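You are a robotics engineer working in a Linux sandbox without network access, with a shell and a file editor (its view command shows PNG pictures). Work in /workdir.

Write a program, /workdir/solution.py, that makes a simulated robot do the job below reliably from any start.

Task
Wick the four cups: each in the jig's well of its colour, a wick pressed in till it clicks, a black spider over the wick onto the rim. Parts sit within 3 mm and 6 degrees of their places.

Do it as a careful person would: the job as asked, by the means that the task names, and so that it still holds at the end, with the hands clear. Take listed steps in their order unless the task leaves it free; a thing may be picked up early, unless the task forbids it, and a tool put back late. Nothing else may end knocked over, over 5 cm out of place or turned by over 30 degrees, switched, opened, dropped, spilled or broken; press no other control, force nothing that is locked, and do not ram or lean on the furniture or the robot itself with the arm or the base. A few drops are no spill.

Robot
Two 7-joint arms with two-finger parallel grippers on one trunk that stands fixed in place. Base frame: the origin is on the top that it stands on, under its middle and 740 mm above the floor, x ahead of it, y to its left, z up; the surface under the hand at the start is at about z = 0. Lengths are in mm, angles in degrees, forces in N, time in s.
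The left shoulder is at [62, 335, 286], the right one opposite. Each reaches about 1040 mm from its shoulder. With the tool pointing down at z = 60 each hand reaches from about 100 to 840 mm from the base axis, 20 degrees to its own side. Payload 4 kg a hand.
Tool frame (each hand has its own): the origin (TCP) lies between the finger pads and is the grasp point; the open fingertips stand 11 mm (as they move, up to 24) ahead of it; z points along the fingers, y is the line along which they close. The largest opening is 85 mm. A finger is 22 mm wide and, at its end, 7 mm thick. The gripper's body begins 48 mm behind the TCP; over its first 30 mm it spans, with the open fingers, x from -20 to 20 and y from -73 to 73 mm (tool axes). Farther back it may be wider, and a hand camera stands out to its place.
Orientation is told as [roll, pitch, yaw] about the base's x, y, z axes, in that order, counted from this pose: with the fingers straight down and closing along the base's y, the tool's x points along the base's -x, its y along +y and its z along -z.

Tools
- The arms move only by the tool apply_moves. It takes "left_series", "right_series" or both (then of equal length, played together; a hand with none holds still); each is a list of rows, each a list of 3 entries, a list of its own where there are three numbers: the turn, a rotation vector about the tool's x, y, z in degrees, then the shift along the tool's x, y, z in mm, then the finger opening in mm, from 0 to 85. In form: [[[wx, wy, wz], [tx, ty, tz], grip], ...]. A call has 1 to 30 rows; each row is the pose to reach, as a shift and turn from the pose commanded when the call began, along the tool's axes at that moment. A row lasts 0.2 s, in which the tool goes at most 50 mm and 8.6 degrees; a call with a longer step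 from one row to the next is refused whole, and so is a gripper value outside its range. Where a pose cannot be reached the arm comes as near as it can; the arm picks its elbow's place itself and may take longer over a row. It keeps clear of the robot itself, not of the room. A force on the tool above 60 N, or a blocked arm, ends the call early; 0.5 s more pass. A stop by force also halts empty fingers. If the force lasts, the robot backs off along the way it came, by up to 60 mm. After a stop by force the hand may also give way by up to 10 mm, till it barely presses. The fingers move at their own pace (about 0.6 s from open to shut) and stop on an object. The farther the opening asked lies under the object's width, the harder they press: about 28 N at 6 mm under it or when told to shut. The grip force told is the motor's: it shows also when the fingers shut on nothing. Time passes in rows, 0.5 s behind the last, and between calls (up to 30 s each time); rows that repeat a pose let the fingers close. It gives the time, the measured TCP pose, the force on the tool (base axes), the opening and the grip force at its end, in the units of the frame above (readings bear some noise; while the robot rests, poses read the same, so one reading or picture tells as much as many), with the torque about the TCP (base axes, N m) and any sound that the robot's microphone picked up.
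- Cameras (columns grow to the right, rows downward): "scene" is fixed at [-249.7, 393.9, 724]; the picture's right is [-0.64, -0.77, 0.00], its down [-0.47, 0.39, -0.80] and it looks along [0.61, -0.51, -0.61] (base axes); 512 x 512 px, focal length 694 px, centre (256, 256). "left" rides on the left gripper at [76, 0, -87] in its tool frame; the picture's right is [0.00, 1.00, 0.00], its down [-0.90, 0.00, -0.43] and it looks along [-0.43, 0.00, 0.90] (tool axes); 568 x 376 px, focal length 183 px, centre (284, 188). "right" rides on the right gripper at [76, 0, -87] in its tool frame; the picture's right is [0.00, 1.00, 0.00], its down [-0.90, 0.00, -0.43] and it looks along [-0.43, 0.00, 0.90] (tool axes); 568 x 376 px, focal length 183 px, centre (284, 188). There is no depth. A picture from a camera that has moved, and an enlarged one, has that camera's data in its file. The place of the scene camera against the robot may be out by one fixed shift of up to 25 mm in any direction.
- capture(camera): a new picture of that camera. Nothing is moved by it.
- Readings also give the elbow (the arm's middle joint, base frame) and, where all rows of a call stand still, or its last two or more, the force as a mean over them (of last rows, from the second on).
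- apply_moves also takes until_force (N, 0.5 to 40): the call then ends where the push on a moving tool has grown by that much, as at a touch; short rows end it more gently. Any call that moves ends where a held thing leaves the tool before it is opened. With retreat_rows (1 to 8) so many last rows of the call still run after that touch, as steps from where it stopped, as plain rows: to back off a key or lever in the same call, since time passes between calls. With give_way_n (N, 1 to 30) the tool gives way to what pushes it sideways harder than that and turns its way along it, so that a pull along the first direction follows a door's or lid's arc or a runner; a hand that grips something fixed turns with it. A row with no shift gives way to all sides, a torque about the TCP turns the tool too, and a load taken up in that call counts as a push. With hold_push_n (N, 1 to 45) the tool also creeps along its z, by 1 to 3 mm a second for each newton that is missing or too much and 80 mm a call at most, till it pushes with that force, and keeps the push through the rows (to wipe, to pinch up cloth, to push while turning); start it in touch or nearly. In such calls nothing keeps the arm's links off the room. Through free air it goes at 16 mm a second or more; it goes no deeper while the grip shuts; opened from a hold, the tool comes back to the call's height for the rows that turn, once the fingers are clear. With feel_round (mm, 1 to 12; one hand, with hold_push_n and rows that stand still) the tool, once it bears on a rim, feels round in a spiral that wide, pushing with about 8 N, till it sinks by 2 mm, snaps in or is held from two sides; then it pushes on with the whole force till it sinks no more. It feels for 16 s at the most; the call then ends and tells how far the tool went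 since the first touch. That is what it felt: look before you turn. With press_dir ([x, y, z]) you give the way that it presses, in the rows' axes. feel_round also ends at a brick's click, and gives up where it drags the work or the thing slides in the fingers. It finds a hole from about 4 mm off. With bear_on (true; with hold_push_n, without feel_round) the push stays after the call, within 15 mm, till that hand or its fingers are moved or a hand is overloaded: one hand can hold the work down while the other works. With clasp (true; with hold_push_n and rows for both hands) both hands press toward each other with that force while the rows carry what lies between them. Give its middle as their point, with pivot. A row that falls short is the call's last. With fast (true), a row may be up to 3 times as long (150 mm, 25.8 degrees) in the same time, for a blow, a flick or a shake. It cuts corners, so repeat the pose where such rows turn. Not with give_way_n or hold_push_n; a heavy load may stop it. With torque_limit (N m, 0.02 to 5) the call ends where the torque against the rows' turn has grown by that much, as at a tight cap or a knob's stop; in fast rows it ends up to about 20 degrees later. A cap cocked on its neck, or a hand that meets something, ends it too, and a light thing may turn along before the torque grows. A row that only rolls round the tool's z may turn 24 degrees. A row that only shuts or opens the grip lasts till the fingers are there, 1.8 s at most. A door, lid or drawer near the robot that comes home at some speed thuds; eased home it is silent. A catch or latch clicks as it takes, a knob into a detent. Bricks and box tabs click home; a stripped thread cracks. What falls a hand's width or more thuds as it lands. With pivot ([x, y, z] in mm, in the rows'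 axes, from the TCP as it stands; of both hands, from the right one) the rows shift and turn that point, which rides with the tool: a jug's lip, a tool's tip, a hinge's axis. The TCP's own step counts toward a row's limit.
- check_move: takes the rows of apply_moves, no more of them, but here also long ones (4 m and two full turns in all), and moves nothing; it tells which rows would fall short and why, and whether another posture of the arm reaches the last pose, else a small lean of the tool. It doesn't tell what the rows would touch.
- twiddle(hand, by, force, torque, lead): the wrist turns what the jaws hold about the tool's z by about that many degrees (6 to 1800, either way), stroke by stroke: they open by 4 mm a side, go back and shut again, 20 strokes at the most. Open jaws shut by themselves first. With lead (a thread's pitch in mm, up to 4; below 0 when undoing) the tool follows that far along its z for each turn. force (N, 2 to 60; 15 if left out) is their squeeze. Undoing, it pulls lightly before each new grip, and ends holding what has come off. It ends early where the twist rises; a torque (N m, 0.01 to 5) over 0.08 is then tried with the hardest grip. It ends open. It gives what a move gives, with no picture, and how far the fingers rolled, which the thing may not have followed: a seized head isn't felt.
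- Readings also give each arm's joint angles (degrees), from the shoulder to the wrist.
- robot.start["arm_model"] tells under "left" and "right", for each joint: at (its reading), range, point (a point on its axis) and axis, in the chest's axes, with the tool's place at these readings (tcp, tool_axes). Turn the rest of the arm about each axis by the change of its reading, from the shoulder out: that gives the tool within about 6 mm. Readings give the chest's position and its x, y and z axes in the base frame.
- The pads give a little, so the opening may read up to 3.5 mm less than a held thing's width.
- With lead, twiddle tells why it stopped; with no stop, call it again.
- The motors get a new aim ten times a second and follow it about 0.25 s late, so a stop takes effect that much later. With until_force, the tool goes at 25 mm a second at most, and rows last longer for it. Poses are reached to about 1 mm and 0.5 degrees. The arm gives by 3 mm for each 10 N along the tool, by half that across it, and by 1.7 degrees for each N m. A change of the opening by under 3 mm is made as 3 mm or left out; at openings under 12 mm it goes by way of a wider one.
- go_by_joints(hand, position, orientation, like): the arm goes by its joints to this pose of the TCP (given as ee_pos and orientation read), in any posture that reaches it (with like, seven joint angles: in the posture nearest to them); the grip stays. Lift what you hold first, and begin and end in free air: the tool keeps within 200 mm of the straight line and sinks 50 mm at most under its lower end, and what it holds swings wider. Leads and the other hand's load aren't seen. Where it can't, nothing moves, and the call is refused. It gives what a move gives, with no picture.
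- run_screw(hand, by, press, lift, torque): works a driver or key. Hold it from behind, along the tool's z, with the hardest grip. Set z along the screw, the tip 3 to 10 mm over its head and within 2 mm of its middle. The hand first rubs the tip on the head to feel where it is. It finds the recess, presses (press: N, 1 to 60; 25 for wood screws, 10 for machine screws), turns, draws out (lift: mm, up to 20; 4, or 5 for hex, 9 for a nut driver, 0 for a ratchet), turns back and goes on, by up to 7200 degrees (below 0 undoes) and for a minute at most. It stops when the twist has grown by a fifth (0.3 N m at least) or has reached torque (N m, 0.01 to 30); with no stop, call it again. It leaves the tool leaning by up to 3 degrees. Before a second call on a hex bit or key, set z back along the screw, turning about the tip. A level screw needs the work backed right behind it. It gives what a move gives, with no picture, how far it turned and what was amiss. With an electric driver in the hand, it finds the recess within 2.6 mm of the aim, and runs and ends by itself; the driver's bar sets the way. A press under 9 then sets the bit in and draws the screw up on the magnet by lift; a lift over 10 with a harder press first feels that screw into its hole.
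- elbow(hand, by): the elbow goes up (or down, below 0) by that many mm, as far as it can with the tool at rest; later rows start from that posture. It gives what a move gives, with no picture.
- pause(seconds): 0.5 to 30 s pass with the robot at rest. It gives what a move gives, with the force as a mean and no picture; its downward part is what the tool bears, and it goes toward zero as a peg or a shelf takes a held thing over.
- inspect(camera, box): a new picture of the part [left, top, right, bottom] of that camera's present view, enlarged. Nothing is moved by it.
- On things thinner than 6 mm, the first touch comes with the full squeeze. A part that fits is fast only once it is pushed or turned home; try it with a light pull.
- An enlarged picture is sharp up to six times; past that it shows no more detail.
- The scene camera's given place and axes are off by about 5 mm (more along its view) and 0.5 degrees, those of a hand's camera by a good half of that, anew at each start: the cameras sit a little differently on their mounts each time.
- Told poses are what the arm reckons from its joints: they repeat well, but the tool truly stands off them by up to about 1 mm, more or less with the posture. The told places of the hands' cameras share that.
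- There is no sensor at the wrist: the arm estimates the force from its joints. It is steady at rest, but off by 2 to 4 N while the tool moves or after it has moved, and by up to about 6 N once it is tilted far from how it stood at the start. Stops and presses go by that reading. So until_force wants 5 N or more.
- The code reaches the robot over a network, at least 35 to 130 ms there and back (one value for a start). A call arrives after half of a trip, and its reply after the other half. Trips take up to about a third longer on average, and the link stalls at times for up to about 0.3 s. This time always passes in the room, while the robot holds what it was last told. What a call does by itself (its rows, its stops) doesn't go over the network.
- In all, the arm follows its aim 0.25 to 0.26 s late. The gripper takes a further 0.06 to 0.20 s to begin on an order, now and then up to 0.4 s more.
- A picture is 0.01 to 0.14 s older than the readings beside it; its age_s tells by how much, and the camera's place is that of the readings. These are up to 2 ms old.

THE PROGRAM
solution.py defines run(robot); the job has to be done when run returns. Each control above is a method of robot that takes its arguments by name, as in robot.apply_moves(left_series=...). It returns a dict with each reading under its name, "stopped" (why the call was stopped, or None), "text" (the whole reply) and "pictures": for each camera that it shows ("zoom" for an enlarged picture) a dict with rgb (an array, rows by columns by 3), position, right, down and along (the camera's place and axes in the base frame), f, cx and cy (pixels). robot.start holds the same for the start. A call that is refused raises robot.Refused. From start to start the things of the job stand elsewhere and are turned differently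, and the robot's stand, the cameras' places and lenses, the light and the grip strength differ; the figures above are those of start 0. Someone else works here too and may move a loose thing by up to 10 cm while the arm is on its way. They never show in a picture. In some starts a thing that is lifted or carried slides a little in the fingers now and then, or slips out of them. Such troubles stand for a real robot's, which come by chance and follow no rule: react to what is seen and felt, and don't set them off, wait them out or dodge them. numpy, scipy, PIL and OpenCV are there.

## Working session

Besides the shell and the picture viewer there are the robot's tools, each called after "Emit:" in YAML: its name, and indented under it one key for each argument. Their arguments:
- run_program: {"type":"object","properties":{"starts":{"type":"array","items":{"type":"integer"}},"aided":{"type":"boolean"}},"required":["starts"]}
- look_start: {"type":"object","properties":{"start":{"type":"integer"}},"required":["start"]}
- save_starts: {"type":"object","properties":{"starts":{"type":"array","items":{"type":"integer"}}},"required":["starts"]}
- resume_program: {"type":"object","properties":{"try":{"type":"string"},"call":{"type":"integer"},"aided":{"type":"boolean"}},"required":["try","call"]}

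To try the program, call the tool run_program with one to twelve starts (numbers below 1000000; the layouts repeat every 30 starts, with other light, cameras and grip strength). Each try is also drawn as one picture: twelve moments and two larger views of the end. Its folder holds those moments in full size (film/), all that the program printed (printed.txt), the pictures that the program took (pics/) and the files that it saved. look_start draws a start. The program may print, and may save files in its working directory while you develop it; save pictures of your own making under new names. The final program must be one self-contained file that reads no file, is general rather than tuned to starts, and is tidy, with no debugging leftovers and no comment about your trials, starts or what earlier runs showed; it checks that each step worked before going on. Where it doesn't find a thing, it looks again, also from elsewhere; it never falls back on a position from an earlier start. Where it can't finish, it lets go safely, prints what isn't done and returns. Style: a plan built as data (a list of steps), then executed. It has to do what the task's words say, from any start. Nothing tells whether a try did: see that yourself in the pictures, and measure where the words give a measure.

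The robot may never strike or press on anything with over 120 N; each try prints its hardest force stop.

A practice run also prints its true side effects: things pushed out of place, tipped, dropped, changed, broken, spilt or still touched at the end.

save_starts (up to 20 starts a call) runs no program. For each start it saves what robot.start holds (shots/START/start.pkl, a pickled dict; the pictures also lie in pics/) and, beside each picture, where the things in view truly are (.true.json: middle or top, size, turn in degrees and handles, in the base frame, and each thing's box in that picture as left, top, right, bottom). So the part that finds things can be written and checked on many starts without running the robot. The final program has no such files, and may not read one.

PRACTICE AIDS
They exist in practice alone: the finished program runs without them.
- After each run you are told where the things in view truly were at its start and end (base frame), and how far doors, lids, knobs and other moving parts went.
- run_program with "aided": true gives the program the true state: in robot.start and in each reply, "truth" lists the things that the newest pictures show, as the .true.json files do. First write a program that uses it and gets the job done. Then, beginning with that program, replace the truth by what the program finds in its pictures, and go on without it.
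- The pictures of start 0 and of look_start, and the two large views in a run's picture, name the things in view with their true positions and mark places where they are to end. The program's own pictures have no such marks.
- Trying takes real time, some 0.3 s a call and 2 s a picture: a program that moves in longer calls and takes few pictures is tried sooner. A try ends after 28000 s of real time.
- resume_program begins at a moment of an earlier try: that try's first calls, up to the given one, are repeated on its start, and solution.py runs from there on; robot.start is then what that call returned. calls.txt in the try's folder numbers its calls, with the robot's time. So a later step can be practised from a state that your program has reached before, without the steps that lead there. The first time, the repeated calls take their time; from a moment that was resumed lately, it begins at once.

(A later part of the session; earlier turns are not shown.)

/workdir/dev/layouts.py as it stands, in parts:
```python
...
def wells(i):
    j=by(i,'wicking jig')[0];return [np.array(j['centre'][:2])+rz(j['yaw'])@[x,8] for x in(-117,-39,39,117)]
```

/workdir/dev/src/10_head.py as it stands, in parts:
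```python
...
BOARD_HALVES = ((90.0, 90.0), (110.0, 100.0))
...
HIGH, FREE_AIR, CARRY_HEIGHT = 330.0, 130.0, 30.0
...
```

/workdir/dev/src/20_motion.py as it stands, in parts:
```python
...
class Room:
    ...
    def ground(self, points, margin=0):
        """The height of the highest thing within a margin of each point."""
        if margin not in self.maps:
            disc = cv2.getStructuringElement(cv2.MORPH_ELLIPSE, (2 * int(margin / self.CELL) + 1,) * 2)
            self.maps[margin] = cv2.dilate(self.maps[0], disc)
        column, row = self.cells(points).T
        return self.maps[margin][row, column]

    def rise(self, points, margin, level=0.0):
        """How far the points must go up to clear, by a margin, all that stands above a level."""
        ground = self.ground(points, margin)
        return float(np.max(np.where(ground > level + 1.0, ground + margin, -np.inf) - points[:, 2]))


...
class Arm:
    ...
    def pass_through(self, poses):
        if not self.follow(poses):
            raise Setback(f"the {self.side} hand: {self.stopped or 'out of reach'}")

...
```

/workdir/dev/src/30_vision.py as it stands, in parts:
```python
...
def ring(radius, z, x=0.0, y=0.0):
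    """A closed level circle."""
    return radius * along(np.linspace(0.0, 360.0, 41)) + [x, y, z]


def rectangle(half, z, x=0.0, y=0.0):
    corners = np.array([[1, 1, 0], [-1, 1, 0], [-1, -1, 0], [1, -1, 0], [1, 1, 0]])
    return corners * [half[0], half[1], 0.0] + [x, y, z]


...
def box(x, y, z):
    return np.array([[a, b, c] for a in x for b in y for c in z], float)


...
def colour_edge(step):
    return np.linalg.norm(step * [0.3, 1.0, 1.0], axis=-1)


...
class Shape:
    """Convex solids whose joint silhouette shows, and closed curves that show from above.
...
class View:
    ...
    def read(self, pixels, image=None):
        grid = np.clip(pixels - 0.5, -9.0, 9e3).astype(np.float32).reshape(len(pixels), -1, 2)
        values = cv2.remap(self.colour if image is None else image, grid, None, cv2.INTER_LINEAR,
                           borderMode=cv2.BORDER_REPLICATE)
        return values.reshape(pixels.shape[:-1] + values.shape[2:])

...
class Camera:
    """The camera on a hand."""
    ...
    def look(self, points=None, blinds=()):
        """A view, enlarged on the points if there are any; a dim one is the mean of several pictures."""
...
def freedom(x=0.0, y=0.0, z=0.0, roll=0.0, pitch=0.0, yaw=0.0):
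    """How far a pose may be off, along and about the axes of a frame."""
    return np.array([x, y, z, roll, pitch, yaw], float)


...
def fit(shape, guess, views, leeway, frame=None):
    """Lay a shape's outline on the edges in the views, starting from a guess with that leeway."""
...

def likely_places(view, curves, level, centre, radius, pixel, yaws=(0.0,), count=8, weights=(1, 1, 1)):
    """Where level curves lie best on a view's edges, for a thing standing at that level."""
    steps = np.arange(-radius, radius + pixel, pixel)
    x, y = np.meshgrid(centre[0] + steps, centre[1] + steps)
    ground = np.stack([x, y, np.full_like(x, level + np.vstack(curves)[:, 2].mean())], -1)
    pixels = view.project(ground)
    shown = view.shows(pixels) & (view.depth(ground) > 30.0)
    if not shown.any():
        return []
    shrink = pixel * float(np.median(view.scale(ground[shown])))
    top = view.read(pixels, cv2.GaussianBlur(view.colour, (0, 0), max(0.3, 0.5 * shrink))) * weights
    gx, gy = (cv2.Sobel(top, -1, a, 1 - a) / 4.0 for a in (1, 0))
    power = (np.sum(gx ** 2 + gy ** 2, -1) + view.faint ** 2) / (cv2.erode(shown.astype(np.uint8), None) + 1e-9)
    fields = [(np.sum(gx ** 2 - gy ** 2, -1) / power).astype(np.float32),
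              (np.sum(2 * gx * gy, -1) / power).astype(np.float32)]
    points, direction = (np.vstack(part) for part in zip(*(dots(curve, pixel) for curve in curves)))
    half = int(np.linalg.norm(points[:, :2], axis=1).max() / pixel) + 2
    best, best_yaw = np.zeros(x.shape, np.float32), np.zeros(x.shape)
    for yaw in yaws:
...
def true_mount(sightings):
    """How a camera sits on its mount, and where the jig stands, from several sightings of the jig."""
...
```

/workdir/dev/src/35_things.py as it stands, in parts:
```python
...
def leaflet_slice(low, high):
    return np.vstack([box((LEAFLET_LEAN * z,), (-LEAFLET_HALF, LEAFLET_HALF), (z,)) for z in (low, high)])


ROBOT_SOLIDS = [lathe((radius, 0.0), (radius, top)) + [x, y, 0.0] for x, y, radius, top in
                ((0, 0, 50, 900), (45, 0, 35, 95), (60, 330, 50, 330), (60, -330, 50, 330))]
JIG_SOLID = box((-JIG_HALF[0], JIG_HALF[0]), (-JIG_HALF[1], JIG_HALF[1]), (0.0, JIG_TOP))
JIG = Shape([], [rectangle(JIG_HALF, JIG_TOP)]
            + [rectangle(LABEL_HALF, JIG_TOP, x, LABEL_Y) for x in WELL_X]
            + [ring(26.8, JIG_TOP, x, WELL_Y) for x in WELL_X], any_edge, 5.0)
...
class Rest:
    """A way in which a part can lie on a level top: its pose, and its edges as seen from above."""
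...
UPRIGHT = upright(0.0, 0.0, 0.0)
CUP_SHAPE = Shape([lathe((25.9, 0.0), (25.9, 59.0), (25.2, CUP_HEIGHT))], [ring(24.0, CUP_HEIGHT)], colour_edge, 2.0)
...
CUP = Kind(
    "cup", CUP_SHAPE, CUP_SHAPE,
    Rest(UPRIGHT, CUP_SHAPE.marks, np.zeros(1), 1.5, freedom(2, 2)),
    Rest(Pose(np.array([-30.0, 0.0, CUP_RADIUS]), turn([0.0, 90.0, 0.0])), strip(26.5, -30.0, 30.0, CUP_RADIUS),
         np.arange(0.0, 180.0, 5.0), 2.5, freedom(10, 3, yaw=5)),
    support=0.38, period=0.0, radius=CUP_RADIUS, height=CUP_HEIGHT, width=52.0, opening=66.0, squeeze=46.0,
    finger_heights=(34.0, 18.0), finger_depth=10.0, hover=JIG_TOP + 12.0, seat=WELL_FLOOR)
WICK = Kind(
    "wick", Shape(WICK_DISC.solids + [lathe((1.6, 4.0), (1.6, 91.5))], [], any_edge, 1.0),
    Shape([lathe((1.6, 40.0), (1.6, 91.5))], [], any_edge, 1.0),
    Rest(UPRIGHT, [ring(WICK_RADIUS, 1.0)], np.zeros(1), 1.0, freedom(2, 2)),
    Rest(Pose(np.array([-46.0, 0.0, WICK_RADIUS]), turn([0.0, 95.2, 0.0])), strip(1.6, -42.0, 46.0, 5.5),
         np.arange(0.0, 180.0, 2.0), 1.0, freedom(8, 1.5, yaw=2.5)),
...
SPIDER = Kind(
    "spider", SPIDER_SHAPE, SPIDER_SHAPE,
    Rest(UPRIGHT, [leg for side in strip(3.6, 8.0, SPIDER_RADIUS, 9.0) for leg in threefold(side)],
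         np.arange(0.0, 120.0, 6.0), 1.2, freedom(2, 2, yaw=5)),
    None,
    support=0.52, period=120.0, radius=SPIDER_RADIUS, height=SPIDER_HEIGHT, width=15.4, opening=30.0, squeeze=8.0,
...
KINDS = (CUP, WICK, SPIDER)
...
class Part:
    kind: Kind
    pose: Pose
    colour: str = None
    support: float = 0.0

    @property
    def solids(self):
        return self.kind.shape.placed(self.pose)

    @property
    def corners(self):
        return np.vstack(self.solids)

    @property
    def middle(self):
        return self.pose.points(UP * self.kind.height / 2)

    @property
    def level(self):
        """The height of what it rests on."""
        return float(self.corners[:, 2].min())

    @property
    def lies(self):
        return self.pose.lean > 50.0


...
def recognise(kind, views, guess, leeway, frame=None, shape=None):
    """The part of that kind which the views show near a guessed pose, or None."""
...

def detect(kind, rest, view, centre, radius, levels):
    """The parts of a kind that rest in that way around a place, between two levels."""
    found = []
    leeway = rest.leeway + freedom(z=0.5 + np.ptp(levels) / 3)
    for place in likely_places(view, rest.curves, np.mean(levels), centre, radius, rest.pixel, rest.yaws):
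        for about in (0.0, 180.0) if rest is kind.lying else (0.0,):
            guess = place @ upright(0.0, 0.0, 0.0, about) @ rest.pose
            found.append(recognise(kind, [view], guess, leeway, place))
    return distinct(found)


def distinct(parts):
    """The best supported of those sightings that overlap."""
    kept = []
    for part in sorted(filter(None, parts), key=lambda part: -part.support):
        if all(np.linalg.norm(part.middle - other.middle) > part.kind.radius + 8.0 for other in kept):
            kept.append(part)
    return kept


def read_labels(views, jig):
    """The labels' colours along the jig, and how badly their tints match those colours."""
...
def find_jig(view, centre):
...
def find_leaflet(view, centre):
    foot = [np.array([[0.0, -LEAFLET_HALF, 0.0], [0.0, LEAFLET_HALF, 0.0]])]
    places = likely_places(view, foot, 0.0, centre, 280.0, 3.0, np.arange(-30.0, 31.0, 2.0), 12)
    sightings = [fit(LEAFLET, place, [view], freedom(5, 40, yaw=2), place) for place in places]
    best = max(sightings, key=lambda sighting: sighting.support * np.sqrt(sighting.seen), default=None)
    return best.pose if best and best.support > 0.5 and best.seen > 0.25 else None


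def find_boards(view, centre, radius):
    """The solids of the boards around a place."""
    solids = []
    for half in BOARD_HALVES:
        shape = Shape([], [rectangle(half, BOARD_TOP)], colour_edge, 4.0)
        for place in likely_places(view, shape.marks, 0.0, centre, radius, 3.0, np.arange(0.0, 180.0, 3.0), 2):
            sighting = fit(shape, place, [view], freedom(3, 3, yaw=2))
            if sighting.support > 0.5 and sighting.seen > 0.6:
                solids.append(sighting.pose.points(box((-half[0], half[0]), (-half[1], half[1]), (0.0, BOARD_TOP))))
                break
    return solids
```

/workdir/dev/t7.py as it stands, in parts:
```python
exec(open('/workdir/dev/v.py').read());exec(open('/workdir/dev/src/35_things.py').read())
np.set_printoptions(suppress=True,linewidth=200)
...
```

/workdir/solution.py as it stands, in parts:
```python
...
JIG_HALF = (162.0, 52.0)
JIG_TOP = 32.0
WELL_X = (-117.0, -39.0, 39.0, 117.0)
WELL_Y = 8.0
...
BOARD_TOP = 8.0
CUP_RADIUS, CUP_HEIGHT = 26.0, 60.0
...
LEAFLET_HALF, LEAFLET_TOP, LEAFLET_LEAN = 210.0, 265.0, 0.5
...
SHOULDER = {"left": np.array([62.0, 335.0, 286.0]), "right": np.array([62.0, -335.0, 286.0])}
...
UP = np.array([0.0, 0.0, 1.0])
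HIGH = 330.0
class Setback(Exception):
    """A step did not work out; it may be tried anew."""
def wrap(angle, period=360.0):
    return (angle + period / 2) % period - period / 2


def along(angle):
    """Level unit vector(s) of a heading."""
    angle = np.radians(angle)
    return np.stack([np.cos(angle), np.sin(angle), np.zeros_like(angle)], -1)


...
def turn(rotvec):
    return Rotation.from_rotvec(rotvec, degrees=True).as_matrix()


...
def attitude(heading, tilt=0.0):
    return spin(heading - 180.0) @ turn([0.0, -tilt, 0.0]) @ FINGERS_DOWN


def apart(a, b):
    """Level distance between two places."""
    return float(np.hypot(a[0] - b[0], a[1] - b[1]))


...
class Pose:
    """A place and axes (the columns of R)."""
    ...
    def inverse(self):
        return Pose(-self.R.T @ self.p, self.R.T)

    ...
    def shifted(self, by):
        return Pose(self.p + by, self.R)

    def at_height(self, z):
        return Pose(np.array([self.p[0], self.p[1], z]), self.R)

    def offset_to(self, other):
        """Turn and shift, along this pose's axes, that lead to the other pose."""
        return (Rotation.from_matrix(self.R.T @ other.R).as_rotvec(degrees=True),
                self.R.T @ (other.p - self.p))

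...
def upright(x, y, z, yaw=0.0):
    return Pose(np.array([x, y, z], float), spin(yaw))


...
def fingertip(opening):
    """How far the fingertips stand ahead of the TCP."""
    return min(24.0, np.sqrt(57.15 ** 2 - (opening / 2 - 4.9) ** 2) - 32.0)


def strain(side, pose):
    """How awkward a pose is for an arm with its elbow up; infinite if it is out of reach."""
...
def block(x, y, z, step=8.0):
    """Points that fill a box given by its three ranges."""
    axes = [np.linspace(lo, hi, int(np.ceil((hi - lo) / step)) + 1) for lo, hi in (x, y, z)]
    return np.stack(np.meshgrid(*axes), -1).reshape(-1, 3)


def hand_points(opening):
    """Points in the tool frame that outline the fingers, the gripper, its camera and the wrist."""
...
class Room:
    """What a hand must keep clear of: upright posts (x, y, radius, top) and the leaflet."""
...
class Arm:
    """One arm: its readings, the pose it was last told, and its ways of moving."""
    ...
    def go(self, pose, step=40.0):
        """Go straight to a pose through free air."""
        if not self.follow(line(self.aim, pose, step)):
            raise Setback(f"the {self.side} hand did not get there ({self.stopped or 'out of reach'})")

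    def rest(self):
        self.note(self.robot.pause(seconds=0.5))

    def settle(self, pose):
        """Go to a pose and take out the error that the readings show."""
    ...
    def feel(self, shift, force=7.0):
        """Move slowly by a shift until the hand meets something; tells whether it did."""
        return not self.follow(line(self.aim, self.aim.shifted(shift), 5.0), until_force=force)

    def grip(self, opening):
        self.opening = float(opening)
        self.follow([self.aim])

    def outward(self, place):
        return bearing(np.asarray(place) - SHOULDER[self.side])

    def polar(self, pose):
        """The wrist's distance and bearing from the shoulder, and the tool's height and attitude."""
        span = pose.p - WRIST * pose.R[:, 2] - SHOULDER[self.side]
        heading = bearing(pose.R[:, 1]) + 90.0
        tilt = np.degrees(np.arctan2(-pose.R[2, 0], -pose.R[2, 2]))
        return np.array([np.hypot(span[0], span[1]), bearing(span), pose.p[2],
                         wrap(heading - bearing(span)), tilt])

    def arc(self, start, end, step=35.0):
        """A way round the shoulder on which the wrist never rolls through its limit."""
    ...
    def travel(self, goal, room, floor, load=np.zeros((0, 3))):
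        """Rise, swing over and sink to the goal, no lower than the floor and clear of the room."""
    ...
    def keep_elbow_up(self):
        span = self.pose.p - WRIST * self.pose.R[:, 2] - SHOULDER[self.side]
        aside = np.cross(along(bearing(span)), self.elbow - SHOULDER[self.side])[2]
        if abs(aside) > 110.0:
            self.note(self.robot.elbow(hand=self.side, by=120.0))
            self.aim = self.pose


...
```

```bash
cd /workdir && python3 - <<'E'
s=open('dev/src/30_vision.py').read()
s=s.replace("step * [0.3, 1.0, 1.0]","step * [0.55, 1.0, 1.0]")
s=s.replace("yaws=(0.0,), count=8, weights=(1, 1, 1)):","yaws, count):").replace("max(0.3, 0.5 * shrink))) * weights","max(0.3, 0.5 * shrink)))")
open('dev/src/30_vision.py','w').write(s)
s=open('dev/src/35_things.py').read()
s=s.replace("Rest(UPRIGHT, CUP_SHAPE.marks,","Rest(UPRIGHT, [ring(23.5, CUP_HEIGHT)],").replace("support=0.38","support=0.45")
a=s.index("def detect(");b=s.index("def distinct(")
s=s[:a]+'''def candidates(kind, rest, view, centre, radius, level):
    """Rough sightings of parts that rest in that way at about that level around a place."""
    found = []
    for place in likely_places(view, rest.curves, level, centre, radius, rest.pixel, rest.yaws, 10):
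        for about in (0.0, 180.0) if rest is kind.lying else (0.0,):
            guess = place @ upright(0.0, 0.0, 0.0, about) @ rest.pose
            sighting = fit(kind.shape, guess, [view], rest.leeway + freedom(z=1.0), place)
            if sighting.support > 0.7 * kind.support and sighting.seen > 0.25:
                found.append(Part(kind, sighting.pose, support=sighting.support))
    return distinct(found)


'''+s[b:]
a=s.index("def find_boards(")
s=s[:a]+'''def find_boards(view, centre, radius):
    """The solids of the boards around a place."""
    found = []
    for half in BOARD_HALVES:
        shape = Shape([], [rectangle(half, BOARD_TOP)], colour_edge, 4.0)
        solid = box((-half[0], half[0]), (-half[1], half[1]), (0.0, BOARD_TOP))
        for place in likely_places(view, shape.marks, 0.0, centre, radius, 3.0, np.arange(0.0, 180.0, 3.0), 3):
            sighting = fit(shape, place, [view], freedom(3, 3, yaw=2))
            if sighting.support > 0.5 and sighting.seen > 0.6:
                found.append((sighting.support, sighting.pose.points(solid)))
    boards = []
    for _, solid in sorted(found, key=lambda pair: -pair[0]):
        if all(apart(solid.mean(0), other.mean(0)) > 150.0 for other in boards):
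            boards.append(solid)
    return boards
'''
s=s.replace('''    @property
    def middle(self):''','''    def surroundings(self, margin):
        """Points that span the part and a margin round it."""
        return np.vstack([self.corners[::5] + shift for shift in margin * along(np.arange(0.0, 360.0, 90.0))])

    @property
    def middle(self):''')
open('dev/src/35_things.py','w').write(s)
E
cat > dev/src/40_job.py <<'E'


# ---------------------------------------------------------------- choosing poses

def hold(part, heading, tilt):
    """The tool's pose on a part, with heading and tilt told in the part's own frame."""
    kind, R = part.kind, attitude(heading, tilt)
    pinch = kind.finger_heights[part.lies] - kind.finger_depth * R[2, 2] + 11.0 * abs(R[2, 0])
    pose = part.pose @ Pose(UP * pinch - R[:, 2] * (fingertip(kind.width) - kind.finger_depth), R)
    ends = box((-11.0, 11.0), (-kind.opening / 2, kind.opening / 2), (fingertip(kind.width),))
    return pose.shifted(UP * max(0.0, part.level + 1.0 - pose.points(ends)[:, 2].min()))


def awkwardness(side, pose, points, room, level):
    """The cost of bringing a hand down to a pose over a level top; infinite if it cannot be done."""
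    cost = strain(side, pose) + 0.3 * strain(side, pose.shifted(UP * 70.0))
    if cost == np.inf or pose.points(points[points[:, 2] < -30.0])[:, 2].min() < level + 10.0:
        return np.inf
    placed = pose.points(points)
    return cost + next((penalty for margin, penalty in ((14, 0.0), (8, 5.0), (4, 14.0))
                        if room.rise(placed, margin, level) <= 0.0), np.inf)


@dataclass
class Move:
    """An arm's way to take a part and to bring it into a pose."""
    arm: Arm
    held: Pose
    target: Pose


def plan_move(arm, part, targets, room_at_part, room_at_target):
    """The least awkward way to bring a part into one of the target poses, or None."""
    kind, points = part.kind, hand_points(part.kind.opening)
    least, best = np.inf, None
    for tilt in sorted(range(-64, 65, 8) if part.lies else range(-16, 37, 4), key=abs):
        slant = 0.5 * abs(abs(tilt) - 48) if part.lies else 0.5 * abs(tilt)
        for heading in range(0, 360, 15):
            grasp = hold(part, heading, tilt)
            if slant >= least or abs(grasp.R[2, 1]) > 0.2:
                continue
            taking = slant + 30.0 * abs(grasp.R[2, 1]) + awkwardness(arm.side, grasp, points, room_at_part, part.level)
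            tool = part.pose.inverse() @ grasp
            for target in targets if taking < least else ():
                for yaw in np.arange(0.0, 360.0, kind.period or 15.0):
                    turned = target @ upright(0.0, 0.0, 0.0, yaw)
                    cost = taking + awkwardness(arm.side, turned @ tool, points, room_at_target, min(target.p[2], JIG_TOP))
                    if cost < least:
                        least, best = cost, Move(arm, tool.inverse(), turned)
    return best


def lookout(arm, room, point, distance, swing):
    """A pose from which a hand's camera looks down on a point, turned aside by about the swing."""
    gaze, points = np.array([-0.17, 0.0, 0.985]), hand_points(arm.opening)
    least, best = np.inf, None
    for farther in (0.0, 50.0, 100.0):
        for tilt in range(-40, 33, 8):
            for aside in range(-60, 61, 20):
                R = attitude(arm.outward(point) + swing + aside, tilt)
                pose = Pose(point - R @ (arm.camera.place.p + (distance + farther) * gaze), R)
                cost = strain(arm.side, pose) + 0.3 * abs(tilt) + 0.2 * abs(aside) + 0.1 * farther
                if cost < least and pose.p[2] > FREE_AIR + 25.0 and room.rise(pose.points(points), 20) <= 0.0:
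                    least, best = cost, pose
    return best


# ---------------------------------------------------------------- the job

SEARCH_AREAS = [np.array([x, y, 0.0]) for x in (170.0, 400.0, 630.0) for y in (-580.0, -290.0, 0.0, 290.0, 580.0)]
SEARCH_RADIUS = 190.0
ATTEMPTS = 6


@dataclass(frozen=True)
class Step:
    """Put a part of this kind into the well of this colour."""
    kind: Kind
    colour: str

    def __str__(self):
        return f"the {self.kind.name} for the {self.colour} well"


class Job:
    """The two arms, what is known of the table, and the handling of the parts."""

    def __init__(self, robot):
        self.arms = {side: Arm(robot, side) for side in SHOULDER}
        self.busy = None
        self.jig = self.leaflet = None
        self.boards, self.loose, self.wells = [], [], {}
        self.seated = {}
        self.missed_at = None

    # ---- what is known

    def seat(self, kind, colour):
        return self.jig @ upright(self.wells[colour], WELL_Y, kind.seat, 90.0)

    def next_kind(self, colour):
        return next((kind for kind in KINDS if Step(kind, colour) not in self.seated), None)

    def fixtures(self):
        """Solids that stand above the table and hold no parts."""
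        heights = np.linspace(0.0, LEAFLET_TOP, 14)
        slices = [leaflet_slice(low, high) for low, high in zip(heights, heights[1:])] if self.leaflet else []
        return ROBOT_SOLIDS + [self.leaflet.points(solid) for solid in slices]

    def tops(self):
        """Solids that parts can rest on."""
        return self.boards + ([self.jig.points(JIG_SOLID)] if self.jig else [])

    def seated_solids(self, except_colour=None):
        return [solid for step, part in self.seated.items() if step.colour != except_colour for solid in part.solids]

    def room(self, except_part=None, except_colour=None):
        loose = [solid for part in self.loose if part is not except_part for solid in part.solids]
        return Room(self.fixtures() + self.tops() + loose + self.seated_solids(except_colour))

    # ---- looking about

    def park(self, arm):
        arm.opening = 85.0
        arm.travel(Pose(np.array([330.0, SHOULDER[arm.side][1], HIGH]), attitude(0.0)), self.room())

    def use(self, arm):
        """Give the table to one arm."""
        if self.busy not in (None, arm):
            self.park(self.busy)
        self.busy = arm
        return arm

    def nearest_arms(self, point):
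        return sorted(self.arms.values(),
                      key=lambda arm: apart(point, SHOULDER[arm.side]) - 100.0 * (arm is self.busy))

    def overlook(self, point, distance, swing=0.0, arms=None):
        """Bring a camera over a point; gives its arm, or None if no arm gets there."""
        for arm in arms or self.nearest_arms(point):
            arm.opening = 85.0
            pose = lookout(arm, self.room(), point, distance, swing)
            if pose:
                self.use(arm).travel(pose, self.room())
                return arm
        return None

    def survey(self, arm):
        """Find the jig, the leaflet and the boards, and learn how the arm's camera sits."""
        inward = -np.sign(SHOULDER[arm.side][1])
        for x, y, heading in ((330.0, -60.0, 0.0), (380.0, 0.0, 35.0), (280.0, -120.0, 60.0), (420.0, -150.0, 10.0)):
            self.use(arm).travel(Pose(np.array([x, inward * y, HIGH]), attitude(inward * heading, -8.0)), self.room())
            view = arm.camera.look()
            self.leaflet = self.leaflet or find_leaflet(view, (520.0, 0.0))
            sighting = find_jig(arm.camera.look(box((50, 500), (-280, 280), (JIG_TOP,)), self.seated_solids()), (280, 0))
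            if sighting and self.calibrate(arm, sighting):
                view.eye = view.told @ arm.camera.mount
                self.boards = max(self.boards, find_boards(view, (300.0, 0.0), 560.0), key=len)
                return
        raise Setback(f"the {arm.side} camera does not find the jig")

    def calibrate(self, arm, first):
        self.jig = upright(*first.pose.p[:2], 0.0, first.pose.yaw)
        sightings = [first]
        for swing in (-65.0, 0.0, 65.0):
            if self.overlook(self.jig.p + UP * JIG_TOP, 270.0, swing, [arm]):
                view = arm.camera.look(self.jig.points(JIG_SOLID), self.seated_solids())
                sightings.append(fit(JIG, self.jig, [view], freedom(7, 7, 7, 0.6, 0.6, 1.2)))
        sightings = [sighting for sighting in sightings if sighting.support > 0.5]
        if len(sightings) < 3:
            return False
        mount, jig, miss = true_mount(sightings)
        colours, mismatch = read_labels([match[0] for sighting in sightings for match in sighting.matches], jig)
        if miss > 0.9 or mismatch > 0.28:
            return False
        arm.camera.mount, self.jig, self.wells = mount, jig, dict(zip(colours, WELL_X))
        return True

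    def scan(self, centre, kinds, thorough=False, swing=0.0):
        """Look over an area and note anew which loose parts of these kinds lie in it."""
        centre = np.array([centre[0], centre[1], BOARD_TOP])
        arm = self.overlook(centre, 330.0, swing)
        if arm is None:
            return
        blinds = self.fixtures() + self.seated_solids()
        view = arm.camera.look(ring(SEARCH_RADIUS - 20.0, 30.0, *centre[:2]), blinds)
        tops = Room(self.tops())
        for kind in kinds:
            rests = [rest for rest in (kind.standing, kind.lying if thorough else None) if rest]
            levels = (BOARD_TOP / 2, JIG_TOP) if thorough and apart(centre, self.jig.p) < 300.0 else (BOARD_TOP / 2,)
            rough = [part for rest in rests for level in levels
                     for part in candidates(kind, rest, view, centre, SEARCH_RADIUS, level)]
            known = [part for part in self.loose if part.kind is kind and apart(part.middle, centre) < SEARCH_RADIUS - 40]
            found = [self.confirm(arm, part, view, tops, blinds) for part in distinct(rough)]
            if thorough:
                found += [self.find_in_well(arm, kind, colour) for colour in self.wells
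                          if self.next_kind(colour) is kind and apart(self.seat(kind, colour).p, centre) < SEARCH_RADIUS]
            found = distinct(found)
            self.loose = found + [part for part in self.loose if part not in known and not any(
                part.kind is kind and apart(part.middle, new.middle) < kind.radius + 8.0 for new in found)]

    def confirm(self, arm, rough, view, tops, blinds):
        """Check a rough sighting in an enlarged picture, on the level of what it rests on."""
        ray = rough.middle - view.eye.p
        guess = rough.pose.shifted(ray / ray[2] * (tops.ground(rough.middle[None])[0] - rough.level))
        close = arm.camera.look(rough.surroundings(12.0), blinds)
        leeway = freedom(3, 3, 1.5, yaw=4.0 if rough.lies or rough.kind.period else 0.0)
        return recognise(rough.kind, [close], guess, leeway, Pose(rough.middle))

    def find_in_well(self, arm, kind, colour):
        """A part that has fallen into, or onto, its place."""
        guess = Part(kind, self.seat(kind, colour))
        view = arm.camera.look(guess.surroundings(25.0), self.seated_solids(colour))
        leeway = freedom(4, 4, 4, 10, 10, 40.0 if kind.period else 0.0)
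        return recognise(kind, [view], guess.pose, leeway, shape=kind.shape_in_well)

    def find(self, step):
        """A loose part for a step: looked for where it was last seen, then all over the table."""
        def fitting():
            return [part for part in self.loose if part.kind is step.kind and part.colour in (None, step.colour)]
        goal = self.seat(step.kind, step.colour).p
        mislaid, self.missed_at = self.missed_at, None
        if mislaid is not None:
            goal = centre = mislaid
        elif fitting():
            centre = min(fitting(), key=lambda part: apart(part.middle, goal)).middle
        else:
            centre = self.jig.p
        looks = [(centre, mislaid is not None, 0.0), (centre, True, 70.0)]
        areas = sorted(SEARCH_AREAS, key=lambda area: apart(area, centre))
        looks += [(area, True, swing) for swing in (0.0, -70.0) for area in areas]
        for area, thorough, swing in looks:
            self.scan(area, [step.kind], thorough, swing)
            if fitting():
                return min(fitting(), key=lambda part: apart(part.middle, goal))
        return None

    # ---- handling

    def plan(self, part, targets, colour=None):
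        for arm in self.nearest_arms(part.middle):
            move = plan_move(arm, part, targets, self.room(part), self.room(part, colour))
            if move:
                return move
        return None

    def free_spots(self, part):
        """Upright poses on flat, free ground, the nearest to a part first."""
        points = block((150, 560), (-560, 560), (0, 0), 45.0)
        room, reach = self.room(part), int(part.kind.radius) + 12
        level = Room(self.boards).ground(points)
        rim = np.array([room.ground(points + shift) for shift in reach * along(np.arange(0.0, 360.0, 45.0))])
        free = np.all(rim == level, axis=0) & (room.ground(points, reach + 14) <= BOARD_TOP)
        spots = [upright(*point[:2], z) for point, z in zip(points[free], level[free])]
        return sorted(spots, key=lambda spot: apart(spot.p, part.middle))

    def measure(self, arm, part, slack):
        """Fit a part anew in a close picture; it may have been moved since it was last seen."""
        in_well = part.level > BOARD_TOP + 3.0 and apart(part.pose.p, self.jig.p) < JIG_HALF[0]
        leeway = slack * freedom(4, 4, 3, 2, 2, 5.0 if part.lies or part.kind.period else 0.0)
        view = arm.camera.look(part.surroundings(10.0))
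        seen = recognise(part.kind, [view], part.pose, leeway, Pose(part.middle),
                         part.kind.shape_in_well if in_well else None)
        if seen is None:
            self.missed_at = part.middle
            self.loose.remove(part)
            raise Setback(f"the {part.kind.name} is no longer where it was")
        part.pose = seen.pose
        if seen.colour != part.colour and not part.lies:
            part.colour = seen.colour
            raise Setback(f"that cup is {seen.colour}")

    def take(self, part, move):
        """Close in on a part, measuring it twice on the way, and grip it."""
        arm, kind = self.use(move.arm), part.kind
        arm.opening = kind.opening

        def grasp():
            pose = part.pose if part.pose.lean > 3.0 else upright(*part.pose.p, part.pose.yaw)
            return pose @ move.held.inverse()
        arm.travel(grasp().shifted(UP * 60.0), self.room())
        self.measure(arm, part, 1.0)
        arm.settle(grasp().shifted(UP * 45.0))
        for _ in range(3):
            if not arm.feel(UP * (grasp().p[2] - arm.aim.p[2])):
                break
        if arm.pose.p[2] > grasp().p[2] + 3.0:
            self.missed_at = part.middle
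            raise Setback(f"the fingers met something beside the {kind.name}")
        self.measure(arm, part, 0.5)
        if np.linalg.norm(grasp().p - arm.pose.p) > 1.0:
            arm.settle(grasp())
        self.loose.remove(part)
        self.missed_at = part.middle
        arm.grip(kind.squeeze)
        arm.holds = Part(kind, move.held, part.colour)
        if not self.gripped(arm):
            raise Setback(f"the fingers closed on {arm.width:.0f} mm, not on the {kind.name}")

    @staticmethod
    def gripped(arm):
        return arm.holds is not None and arm.holds.kind.squeeze + 1.5 < arm.width < arm.holds.kind.width + 3.0

    @staticmethod
    def in_hand(arm):
        return Part(arm.holds.kind, arm.pose @ arm.holds.pose, arm.holds.colour)

    def measure_in_hand(self, arm):
        """See how the part sits between the fingers now."""
        part, kind = self.in_hand(arm), arm.holds.kind
        axis, across = part.pose.R[:, 2], arm.pose.R[:, 1]
        pinch = arm.pose.points(UP * (fingertip(kind.width) - kind.finger_depth))
        frame = Pose(pinch, np.column_stack([np.cross(across, axis), across, axis]))
        view = arm.camera.look(part.surroundings(10.0))
        for slack in (1.0, 3.0):
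            leeway = slack * freedom(1.5, 0.7, 3.0, 0.7, 2.0, 6.0 if kind.period else 0.0)
            seen = recognise(kind, [view], part.pose, leeway, frame)
            if seen and seen.support > kind.support + 0.05 and self.gripped(arm):
                arm.holds.pose = arm.pose.inverse() @ seen.pose
                return
        raise Setback(f"the {kind.name} does not sit in the fingers as it should")

    def placing(self, arm, target):
        """The tool's pose that stands the held part on a target, with the least turn."""
        part = self.in_hand(arm)
        turning = wrap(target.yaw - part.pose.yaw, part.kind.period) if part.kind.period else 0.0
        return upright(*target.p, part.pose.yaw + turning) @ arm.holds.pose.inverse()

    def carry(self, move, height):
        """Bring the held part over its target, with its foot at that height."""
        arm = move.arm
        arm.travel(move.target.at_height(height) @ arm.holds.pose.inverse(), self.room(), arm.holds.corners)
        self.measure_in_hand(arm)

    def lower(self, arm, level):
        """Feel down till the held part bears on something; gives how far its foot is above the level."""
        for _ in range(5):
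            before = self.in_hand(arm).pose.p[2] - level
            arm.feel(-UP * (before + 4.0))
            above = self.in_hand(arm).pose.p[2] - level
            if above < 1.8 or before - above < 1.0:
                break
        return above

    def let_go(self, arm):
        """Open the fingers and rise clear."""
        part = self.in_hand(arm)
        arm.go(arm.aim.at_height(arm.pose.p[2]))
        arm.grip(part.kind.opening)
        arm.holds = None
        arm.go(arm.aim.shifted(UP * 65.0), 20.0)
        return part

    def set_down(self, move):
        """Stand the held part on a free spot."""
        self.carry(move, move.target.p[2] + CARRY_HEIGHT)
        move.arm.settle(self.placing(move.arm, move.target).shifted(UP * 15.0))
        self.lower(move.arm, move.target.p[2])
        self.loose.append(self.let_go(move.arm))
        self.missed_at = move.target.p

    def aim_at(self, arm, step):
        """The seat as it shows from here: the well for a cup, the cup for the rest."""
        seat, blinds = self.seat(step.kind, step.colour), self.in_hand(arm).solids
        if step.kind is CUP:
            view = arm.camera.look(ring(95.0, JIG_TOP, *seat.p[:2]), blinds + self.seated_solids())
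            sighting = fit(JIG, self.jig, [view], freedom(2.5, 2.5, 1.0, yaw=0.8), Pose(seat.p))
            if sighting.support < 0.45:
                raise Setback("the jig is not where it was")
            self.jig = sighting.pose.at_height(0.0)
            return self.seat(CUP, step.colour)
        cup = self.seated[Step(CUP, step.colour)]
        view = arm.camera.look(cup.surroundings(8.0), blinds)
        seen = recognise(CUP, [view], self.seat(CUP, step.colour), freedom(2.5, 2.5, 1.0))
        if seen is None:
            raise Setback(f"the {step.colour} cup does not show in its well")
        return upright(*seen.pose.p[:2], seat.p[2], seat.yaw)

    def press(self, arm):
        """Push the wick down, a little at a time, till it clicks."""
        arm.rest()
        idle, start = arm.force[2], arm.pose.p[2]
        while not any("snap" in sound or "click" in sound for sound in arm.heard):
            if arm.force[2] - idle > 40.0 or arm.aim.p[2] < start - 24.0 or arm.pose.p[2] < start - 8.0:
                return False
            arm.go(arm.aim.shifted(-UP * 2.0))
        return True

    def insert(self, arm, step):
        """Line the held part up with its seat and push it home."""
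        kind = step.kind
        for _ in range(3):
            seat = self.aim_at(arm, step)
            arm.settle(self.placing(arm, seat.at_height(kind.hover - 5.0)))
            arm.heard = []
            above = self.lower(arm, seat.p[2])
            if not self.gripped(arm):
                break
            if self.press(arm) if kind is WICK and above < 5.0 else above < 2.5:
                return
            arm.go(self.placing(arm, seat.at_height(kind.hover)), 10.0)
            self.measure_in_hand(arm)
        raise Setback(f"the {kind.name} does not go home")

    def sits_right(self, arm, step):
        """The part in a step's seat if it shows there as it should, else None."""
        kind, seat = step.kind, self.seat(step.kind, step.colour)
        view = arm.camera.look(Part(kind, seat).surroundings(10.0), self.seated_solids(step.colour))
        leeway = freedom(2, 2, 0, 2, 2) if kind is WICK else freedom(3, 3, 3, 1.5, 1.5, 5.0 if kind.period else 0.0)
        part = recognise(kind, [view], seat, leeway, shape=kind.shape_in_well)
        if part is None or part.colour not in (None, step.colour):
            return None
        turned = abs(wrap(part.pose.yaw - seat.yaw, kind.period)) if kind.period else 0.0
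        off = part.pose.p - seat.p
        return part if apart(off, (0, 0)) < 4.5 and abs(off[2]) < 2.5 and part.pose.lean < 4.5 and turned < 4.5 else None

    def verify(self, arm, step):
        """Check a step's outcome from here and, failing that, from two other sides."""
        part = self.sits_right(arm, step)
        for swing in (50.0, -50.0):
            if part is None and self.overlook(self.seat(step.kind, step.colour).p + UP * 20.0, 230.0, swing):
                part = self.sits_right(self.busy, step)
        if part is None:
            self.missed_at = self.seat(step.kind, step.colour).p
            raise Setback(f"the {step.kind.name} does not sit right")
        self.seated[step] = part

    def put(self, step, part):
        """Carry out a step with a part; one that lies or is hard to reach is first stood on a free spot."""
        move = None if part.lies else self.plan(part, [self.seat(step.kind, step.colour)], step.colour)
        if move is None:
            spots = self.free_spots(part)
            move = self.plan(part, spots[:12]) or self.plan(part, spots[12::4])
            if move is None:
                raise Setback(f"no hand can get at the {part.kind.name}")
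            self.take(part, move)
            self.set_down(move)
            return
        self.take(part, move)
        self.carry(move, step.kind.hover)
        self.insert(move.arm, step)
        self.let_go(move.arm)
        self.missed_at = None
        self.verify(move.arm, step)

    def recover(self):
        """After a setback: set down what is still held, open the fingers and rise."""
        arm = self.busy
        arm.rest()
        arm.aim = arm.pose
        if self.gripped(arm):
            part = self.in_hand(arm)
            for spot in self.free_spots(part):
                pose = upright(*spot.p, part.pose.yaw + arm.outward(spot.p) - arm.outward(part.pose.p)) @ arm.holds.pose.inverse()
                if awkwardness(arm.side, pose, hand_points(part.kind.opening), self.room(), spot.p[2]) < np.inf:
                    arm.travel(pose.shifted(UP * CARRY_HEIGHT), self.room(), arm.holds.corners)
                    break
            self.lower(arm, 0.0)
        if arm.holds:
            self.missed_at = self.let_go(arm).middle
        arm.go(arm.aim.at_height(max(arm.aim.p[2], FREE_AIR + 25.0)))

    def carry_out(self, step):
        """Try a step till it is done, or till there is no part for it or no attempt left."""
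        for _ in range(ATTEMPTS):
            if self.next_kind(step.colour) is not step.kind:
                return
            try:
                part = self.find(step)
                if part is None:
                    print(f"Cannot find {step}.")
                    return
                self.put(step, part)
            except Setback as setback:
                print(f"With {step}: {setback}.")
                self.recover()

    def prepare(self):
        for arm in self.arms.values():
            arm.go(arm.aim.at_height(max(arm.aim.p[2], HIGH + 10.0)))
            arm.pass_through(arm.arc(arm.aim, Pose(np.array([330.0, SHOULDER[arm.side][1], HIGH]), attitude(0.0))))
            arm.keep_elbow_up()
        for arm in (self.arms["right"], self.arms["left"]):
            self.survey(arm)
            side = np.sign(SHOULDER[arm.side][1])
            areas = [board.mean(0) for board in self.boards if board.mean(0)[1] * side > 0]
            for area in areas or [(300.0, 300.0 * side)]:
                self.scan(area, KINDS)

    def make_plan(self):
        """All cups, the nearest to the jig first; then the wicks and the spiders, the farthest well first."""
        def cup_distance(colour):
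            return min((apart(part.middle, self.jig.p) for part in self.loose if part.colour == colour), default=np.inf)
        stock = [part.middle for part in self.loose if part.kind is not CUP] or [self.jig.p]
        far_first = sorted(self.wells, key=lambda colour: -apart(self.seat(CUP, colour).p, np.mean(stock, axis=0)))
        return ([Step(CUP, colour) for colour in sorted(self.wells, key=cup_distance)]
                + [Step(kind, colour) for kind in (WICK, SPIDER) for colour in far_first])


def run(robot):
    job = Job(robot)
    job.prepare()
    plan = job.make_plan()
    for step in plan:
        job.carry_out(step)
    job.park(job.busy)
    for step in plan:
        if step not in job.seated:
            print(f"Not done: {step}.")
E
cat > dev/debug.py <<'E'


# ---- dev logging
import pickle, time, traceback
_LOG = open('dev.log', 'w'); _VIEWS = []; _T = {'t': 0, 'n': 0}
np.set_printoptions(suppress=True, linewidth=200, precision=1)
def dlog(*a): print(f"{_T['t']:6.1f} p{_T['n']:03d}", *a, file=_LOG, flush=True)
def _fmt(x):
    if isinstance(x, Part): return f"{x.colour or ''} {x.kind.name}@{np.round(x.pose.p,1)} yaw{x.pose.yaw:.0f} lean{x.pose.lean:.1f} s{x.support:.2f}"
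    if isinstance(x, Pose): return f"{np.round(x.p,1)} yaw{x.yaw:.1f}"
    if isinstance(x, Move):
        g = x.target @ x.held.inverse(); return f"{x.arm.side} to {_fmt(x.target)} polar{np.round(x.arm.polar(g))}"
    if isinstance(x, Arm): return f"{x.side[0]}{np.round(x.pose.p,1)} w{x.width}"
    if isinstance(x, Kind): return x.name
    if isinstance(x, (list, tuple)): return '[' + ', '.join(_fmt(y) for y in x[:12]) + ']'
    if isinstance(x, float): return f"{x:.1f}"
    return str(x)[:80]
def _wrap(cls, name, after=None):
    f = getattr(cls, name)
    def g(self, *a, **k):
        try: r = f(self, *a, **k)
        except Setback as e:
            dlog('  !', name, e); raise
        dlog(name, after(self, r, *a) if after else _fmt(a) + ' -> ' + _fmt(r)); return r
    setattr(cls, name, g)
_note = Arm.note
def _n(self, reply):
    _note(self, reply); _T['t'] = reply.get('time', 0)
    if reply.get('heard'): dlog('    heard', reply['heard'])
    if reply['stopped'] and 'as much as was asked' not in reply['stopped']: dlog('    STOP', reply['stopped'][:90], self.pose.p, self.width)
Arm.note = _n
_pic = Camera.picture
def _p(self, box=None):
    _T['n'] += 1; return _pic(self, box)
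Camera.picture = _p
_wrap(Job, 'calibrate', lambda s, r, arm, f: f"{r} {arm.camera.mount.p} jig {_fmt(s.jig)} {list(s.wells)}")
_wrap(Job, 'survey', lambda s, r, arm: f"leaflet {s.leaflet and _fmt(s.leaflet)} boards {[b.mean(0)[:2] for b in s.boards]}")
_wrap(Job, 'scan', lambda s, r, c, kinds, *a: f"{np.round(c[:2])} {a} " + _fmt([p for p in s.loose if p.kind in kinds]))
_wrap(Job, 'plan', lambda s, r, *a: _fmt(r))
_wrap(Job, 'measure', lambda s, r, arm, p, k: _fmt(p))
_wrap(Job, 'take', lambda s, r, p, m: _fmt(m.arm))
_mih = Job.measure_in_hand
def _m(self, arm):
    b = arm.holds.pose
    try: _mih(self, arm)
    except Setback as e: dlog('  !', e); raise
    a = arm.holds.pose; dlog('in hand', 'shift', a.p - b.p, 'turn', b.offset_to(a)[0])
Job.measure_in_hand = _m
_wrap(Job, 'aim_at', lambda s, r, *a: _fmt(r))
_wrap(Job, 'lower', lambda s, r, arm, l: f"above {r:.1f} F{arm.force}")
_wrap(Job, 'press', lambda s, r, arm: f"{r} F{arm.force} foot {s.in_hand(arm).pose.p}")
_wrap(Job, 'sits_right', lambda s, r, arm, st: f"{st} {_fmt(r)} seat {_fmt(s.seat(st.kind, st.colour))}")
_wrap(Job, 'recover', lambda s, r: f"{_fmt(s.busy)} missed {s.missed_at}")
_run = run
def run(robot):
    t = time.process_time()
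    try: _run(robot)
    except Exception:
        dlog(traceback.format_exc()); raise
    finally: dlog('END cpu', round(time.process_time() - t))
E
cat > dev/build.sh <<'E'
#!/bin/sh
# usage: build.sh [extra dev files]; with no argument the clean program
cd /workdir && cat dev/src/*.py "$@" > solution.py && python3 -m py_compile solution.py && wc -l solution.py
E
chmod +x dev/build.sh; dev/build.sh dev/debug.py
```

```text
1474 solution.py
```

Emit:
run_program:
  starts: [2]

```text
start 2: the program ran to its end; ended at 660 s after 620 calls; force stops 0; side effects: none; picture: runs/009_start2/film.png
truly, at the start (base frame, mm): wicking jig middle [256.0, 130.0, 16.0], turned -14.0 degrees; candle cup middle [240.0, 363.0, 38.0], turned -100.0 degrees; wick spider middle [265.0, -190.0, 20.0], turned 21.0 degrees; candle cup middle [342.0, 434.0, 38.0], turned -100.0 degrees; wick spider middle [244.0, -268.0, 20.0], turned -90.0 degrees; candle cup middle [255.0, 449.0, 38.0], turned -100.0 degrees; wick spider middle [336.0, -186.0, 20.0], turned -90.0 degrees; candle cup middle [327.0, 348.0, 38.0], turned -100.0 degrees; wick spider middle [336.0, -268.0, 20.0], turned -90.0 degrees; stiff wick middle [218.0, -117.0, 54.0], turned -90.0 degrees; stiff wick middle [266.0, -117.0, 54.0], turned -90.0 degrees; stiff wick middle [314.0, -117.0, 54.0], turned -90.0 degrees; stiff wick middle [362.0, -117.0, 54.0], turned -90.0 degrees; wicking leaflet middle [543.0, 105.0, 133.0], turned -92.0 degrees; cup board middle [291.0, 398.0, 4.0], turned -100.0 degrees; wick board middle [290.0, -202.0, 4.0], turned -90.0 degrees
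truly, at the end (base frame, mm): wicking jig middle [256.0, 130.0, 16.0], turned -14.0 degrees; candle cup middle [144.0, 166.0, 44.0], turned 171.0 degrees; wick spider middle [138.0, 164.0, 79.0], turned 106.0 degrees; candle cup middle [220.0, 147.0, 44.0], turned -160.0 degrees; wick spider middle [373.0, 116.0, 79.0], turned -14.0 degrees; candle cup middle [296.0, 128.0, 44.0], turned -174.0 degrees; wick spider middle [222.0, 153.0, 79.0], turned -15.0 degrees; candle cup middle [372.0, 110.0, 44.0], turned -143.0 degrees; wick spider middle [297.0, 134.0, 79.0], turned -14.0 degrees; stiff wick middle [144.0, 166.0, 65.0], turned -81.0 degrees; stiff wick middle [220.0, 147.0, 65.0], turned -60.0 degrees; stiff wick middle [296.0, 128.0, 65.0], turned -82.0 degrees; stiff wick middle [372.0, 110.0, 65.0], turned -53.0 degrees; cup board middle [291.0, 399.0, 4.0], turned -100.0 degrees; wick board middle [290.0, -202.0, 4.0], turned -90.0 degrees; wicking leaflet middle [543.0, 105.0, 133.0], turned -92.0 degrees
With the spider for the teal well: the spider does not sit right.
```

```bash
cd /workdir && wc -l dev/src/*; cut -c1-260 runs/009_start2/dev.log | awk 'NR<=26 || /spider|END/' | cut -c1-230 | head -64
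```

```text
  120 dev/src/10_head.py
  213 dev/src/20_motion.py
  344 dev/src/30_vision.py
  228 dev/src/35_things.py
  509 dev/src/40_job.py
 1414 total
  32.4 p007 calibrate True [ 0.5 -2.6  5.1] jig [255.5 129.1   0. ] yaw-14.0 ['pink', 'teal', 'orange', 'purple']
  32.4 p007 survey leaflet [447.5 104.    0. ] yaw-1.2 boards [array([ 289.9, -202. ]), array([289.6, 397.7])]
  50.5 p017 scan [ 290. -202.] () [ spider@[ 329.2 -268.     9.4] yaw0 lean0.0 s0.82,  spider@[ 266.  -196.5    8.9] yaw111 lean0.0 s0.71,  spider@[ 237.3 -268.4    9.1] yaw0 lean0.0 s0.69,  spider@[ 329.1 -186.3   11.1] yaw-0 lea
  72.4 p022 calibrate True [1.6 1.5 0.1] jig [254.7 130.1   0. ] yaw-14.2 ['pink', 'teal', 'orange', 'purple']
  72.4 p022 survey leaflet [447.5 104.    0. ] yaw-1.2 boards [array([ 289.9, -202. ]), array([289.6, 397.7])]
  82.7 p027 scan [290. 398.] () [teal cup@[341.2 433.5   8.4] yaw0 lean0.0 s0.93, orange cup@[254.5 448.9   8.1] yaw0 lean0.0 s0.78, purple cup@[325.8 347.    8.1] yaw0 lean0.0 s0.71, pink cup@[238.7 362.3   7.7] yaw0 lean0.0 s0.5
  92.2 p033 scan [326. 347.] (False, 0.0) [teal cup@[341.  433.1   8.1] yaw0 lean0.0 s0.74, orange cup@[253.7 449.    7.1] yaw0 lean0.0 s0.73, purple cup@[325.5 346.6   7.7] yaw0 lean0.0 s0.72, pink cup@[238.5 362.    7.6] yaw0 le
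  92.2 p033 plan left to [370.1 109.2  14. ] yaw-44.2 polar[404. -36.  70.   7.   4.]
  95.9 p034 measure purple cup@[325.5 347.3   8.2] yaw0 lean0.4 s0.72
 103.0 p035 measure purple cup@[325.6 347.2   8.3] yaw0 lean0.6 s0.72
 104.8 p035 take l[326.6 348.2  64.4] w52.0
 110.9 p036 in hand shift [-0.6  0.5  0.9] turn [-0.2  0.4 -0.1]
 112.1 p037 aim_at [370.3 109.2  14. ] yaw75.8
 118.4 p037 lower above -0.2 F[ 0.3  2.1 -0.7]
 121.7 p038 sits_right the cup for the purple well purple cup@[370.5 109.4  14.3] yaw76 lean0.2 s0.76 seat [370.3 109.2  14. ] yaw75.8
 133.2 p044 scan [238. 362.] (False, 0.0) [orange cup@[254.5 448.4   8. ] yaw0 lean0.0 s0.75, pink cup@[239.3 361.8   8.2] yaw0 lean0.0 s0.75, teal cup@[340.9 432.9   8.1] yaw0 lean0.0 s0.74]
 133.2 p044 plan left to [143.4 166.6  14. ] yaw-89.2 polar[275. -63.  71.   3.  16.]
 136.8 p045 measure pink cup@[238.8 361.8   7.8] yaw-0 lean0.5 s0.75
 144.7 p046 measure pink cup@[238.5 361.6   8. ] yaw-0 lean0.8 s0.75
 145.7 p046 take l[240.7 363.6  65.7] w51.7
 151.5 p047 in hand shift [0.1 0.4 0.6] turn [-0.2  0.2  0. ]
 152.7 p048 aim_at [143.1 167.   14. ] yaw75.7
 159.1 p048 lower above -0.4 F[ 0.4 -0.2  0.3]
 162.4 p049 sits_right the cup for the pink well pink cup@[143.6 165.4  14.3] yaw76 lean0.8 s0.69 seat [143.1 167.   14. ] yaw75.7
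 170.6 p052 scan [341. 433.] (False, 0.0) [orange cup@[254.3 448.5   7.8] yaw0 lean0.0 s0.75, teal cup@[341.1 433.1   7.8] yaw0 lean0.0 s0.70]
 170.6 p052 plan left to [218.7 147.7  14. ] yaw-59.3 polar[266. -50.  70.   5.   4.]
 436.0 p104 scan [ 266. -196.] (False, 0.0) [ spider@[ 329.3 -267.9    9.1] yaw0 lean0.0 s0.83,  spider@[ 266.4 -196.2   10.2] yaw111 lean0.0 s0.74,  spider@[ 237.4 -268.4    8.9] yaw0 lean0.0 s0.74,  spider@[ 329.1 -186.2   10.9]
 439.7 p105 measure  spider@[ 266.7 -196.4    8.8] yaw110 lean0.2 s0.74
 447.5 p106 measure  spider@[ 266.7 -196.4    8.3] yaw111 lean0.2 s0.74
 470.4 p109 sits_right the spider for the pink well  spider@[144.3 164.9  67. ] yaw75 lean0.7 s0.75 seat [143.2 166.6  67. ] yaw75.8
 479.4 p113 scan [ 329. -186.] (False, 0.0) [ spider@[ 329.4 -268.     8.3] yaw0 lean0.0 s0.80,  spider@[ 329.3 -186.1   10. ] yaw0 lean0.0 s0.76,  spider@[ 237.4 -268.2    8.8] yaw0 lean0.0 s0.70]
 483.1 p114 measure  spider@[ 329.6 -186.2    8.8] yaw-0 lean0.2 s0.76
 490.2 p115 measure  spider@[ 329.4 -186.4    8.4] yaw-0 lean0.1 s0.76
 516.3 p118 sits_right the spider for the teal well None seat [218.8 147.5  67. ] yaw75.8
 524.6 p119 sits_right the spider for the teal well None seat [218.8 147.5  67. ] yaw75.8
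 529.2 p120 sits_right the spider for the teal well None seat [218.8 147.5  67. ] yaw75.8
 538.5 p124 scan [219. 148.] (True, 0.0) [ spider@[218.7 146.8  67.7] yaw69 lean0.7 s0.63,  spider@[ 329.4 -268.     8.3] yaw0 lean0.0 s0.80,  spider@[ 237.4 -268.2    8.8] yaw0 lean0.0 s0.70]
 542.2 p125 measure  spider@[218.9 146.8  67.5] yaw70 lean0.6 s0.63
 550.0 p126 measure  spider@[219.4 146.3  68. ] yaw69 lean0.9 s0.63
 570.6 p129 sits_right the spider for the teal well  spider@[219.6 147.2  67.8] yaw75 lean0.7 s0.75 seat [218.8 147.5  67. ] yaw75.8
 578.4 p132 scan [ 329. -268.] (False, 0.0) [ spider@[ 329.2 -267.7    9.7] yaw0 lean0.0 s0.70,  spider@[ 237.2 -268.     9.2] yaw0 lean0.0 s0.65]
 582.1 p133 measure  spider@[ 329.4 -268.1    8.9] yaw0 lean0.3 s0.70
 590.1 p134 measure  spider@[ 329.8 -268.2    8.5] yaw0 lean0.2 s0.70
 612.1 p137 sits_right the spider for the orange well  spider@[295.9 127.9  68.1] yaw76 lean0.5 s0.86 seat [294.4 128.4  67. ] yaw75.8
 618.6 p139 scan [ 237. -268.] (False, 0.0) [ spider@[ 236.9 -268.1    9.2] yaw0 lean0.0 s0.69]
 622.4 p140 measure  spider@[ 237.5 -268.     8.6] yaw0 lean0.3 s0.69
 630.3 p141 measure  spider@[ 238.1 -268.4    9. ] yaw0 lean0.2 s0.69
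 655.7 p144 sits_right the spider for the purple well  spider@[371.8 109.6  68.1] yaw76 lean0.4 s0.84 seat [370.1 109.3  67. ] yaw75.8
 660.0 p144 END cpu 30
```

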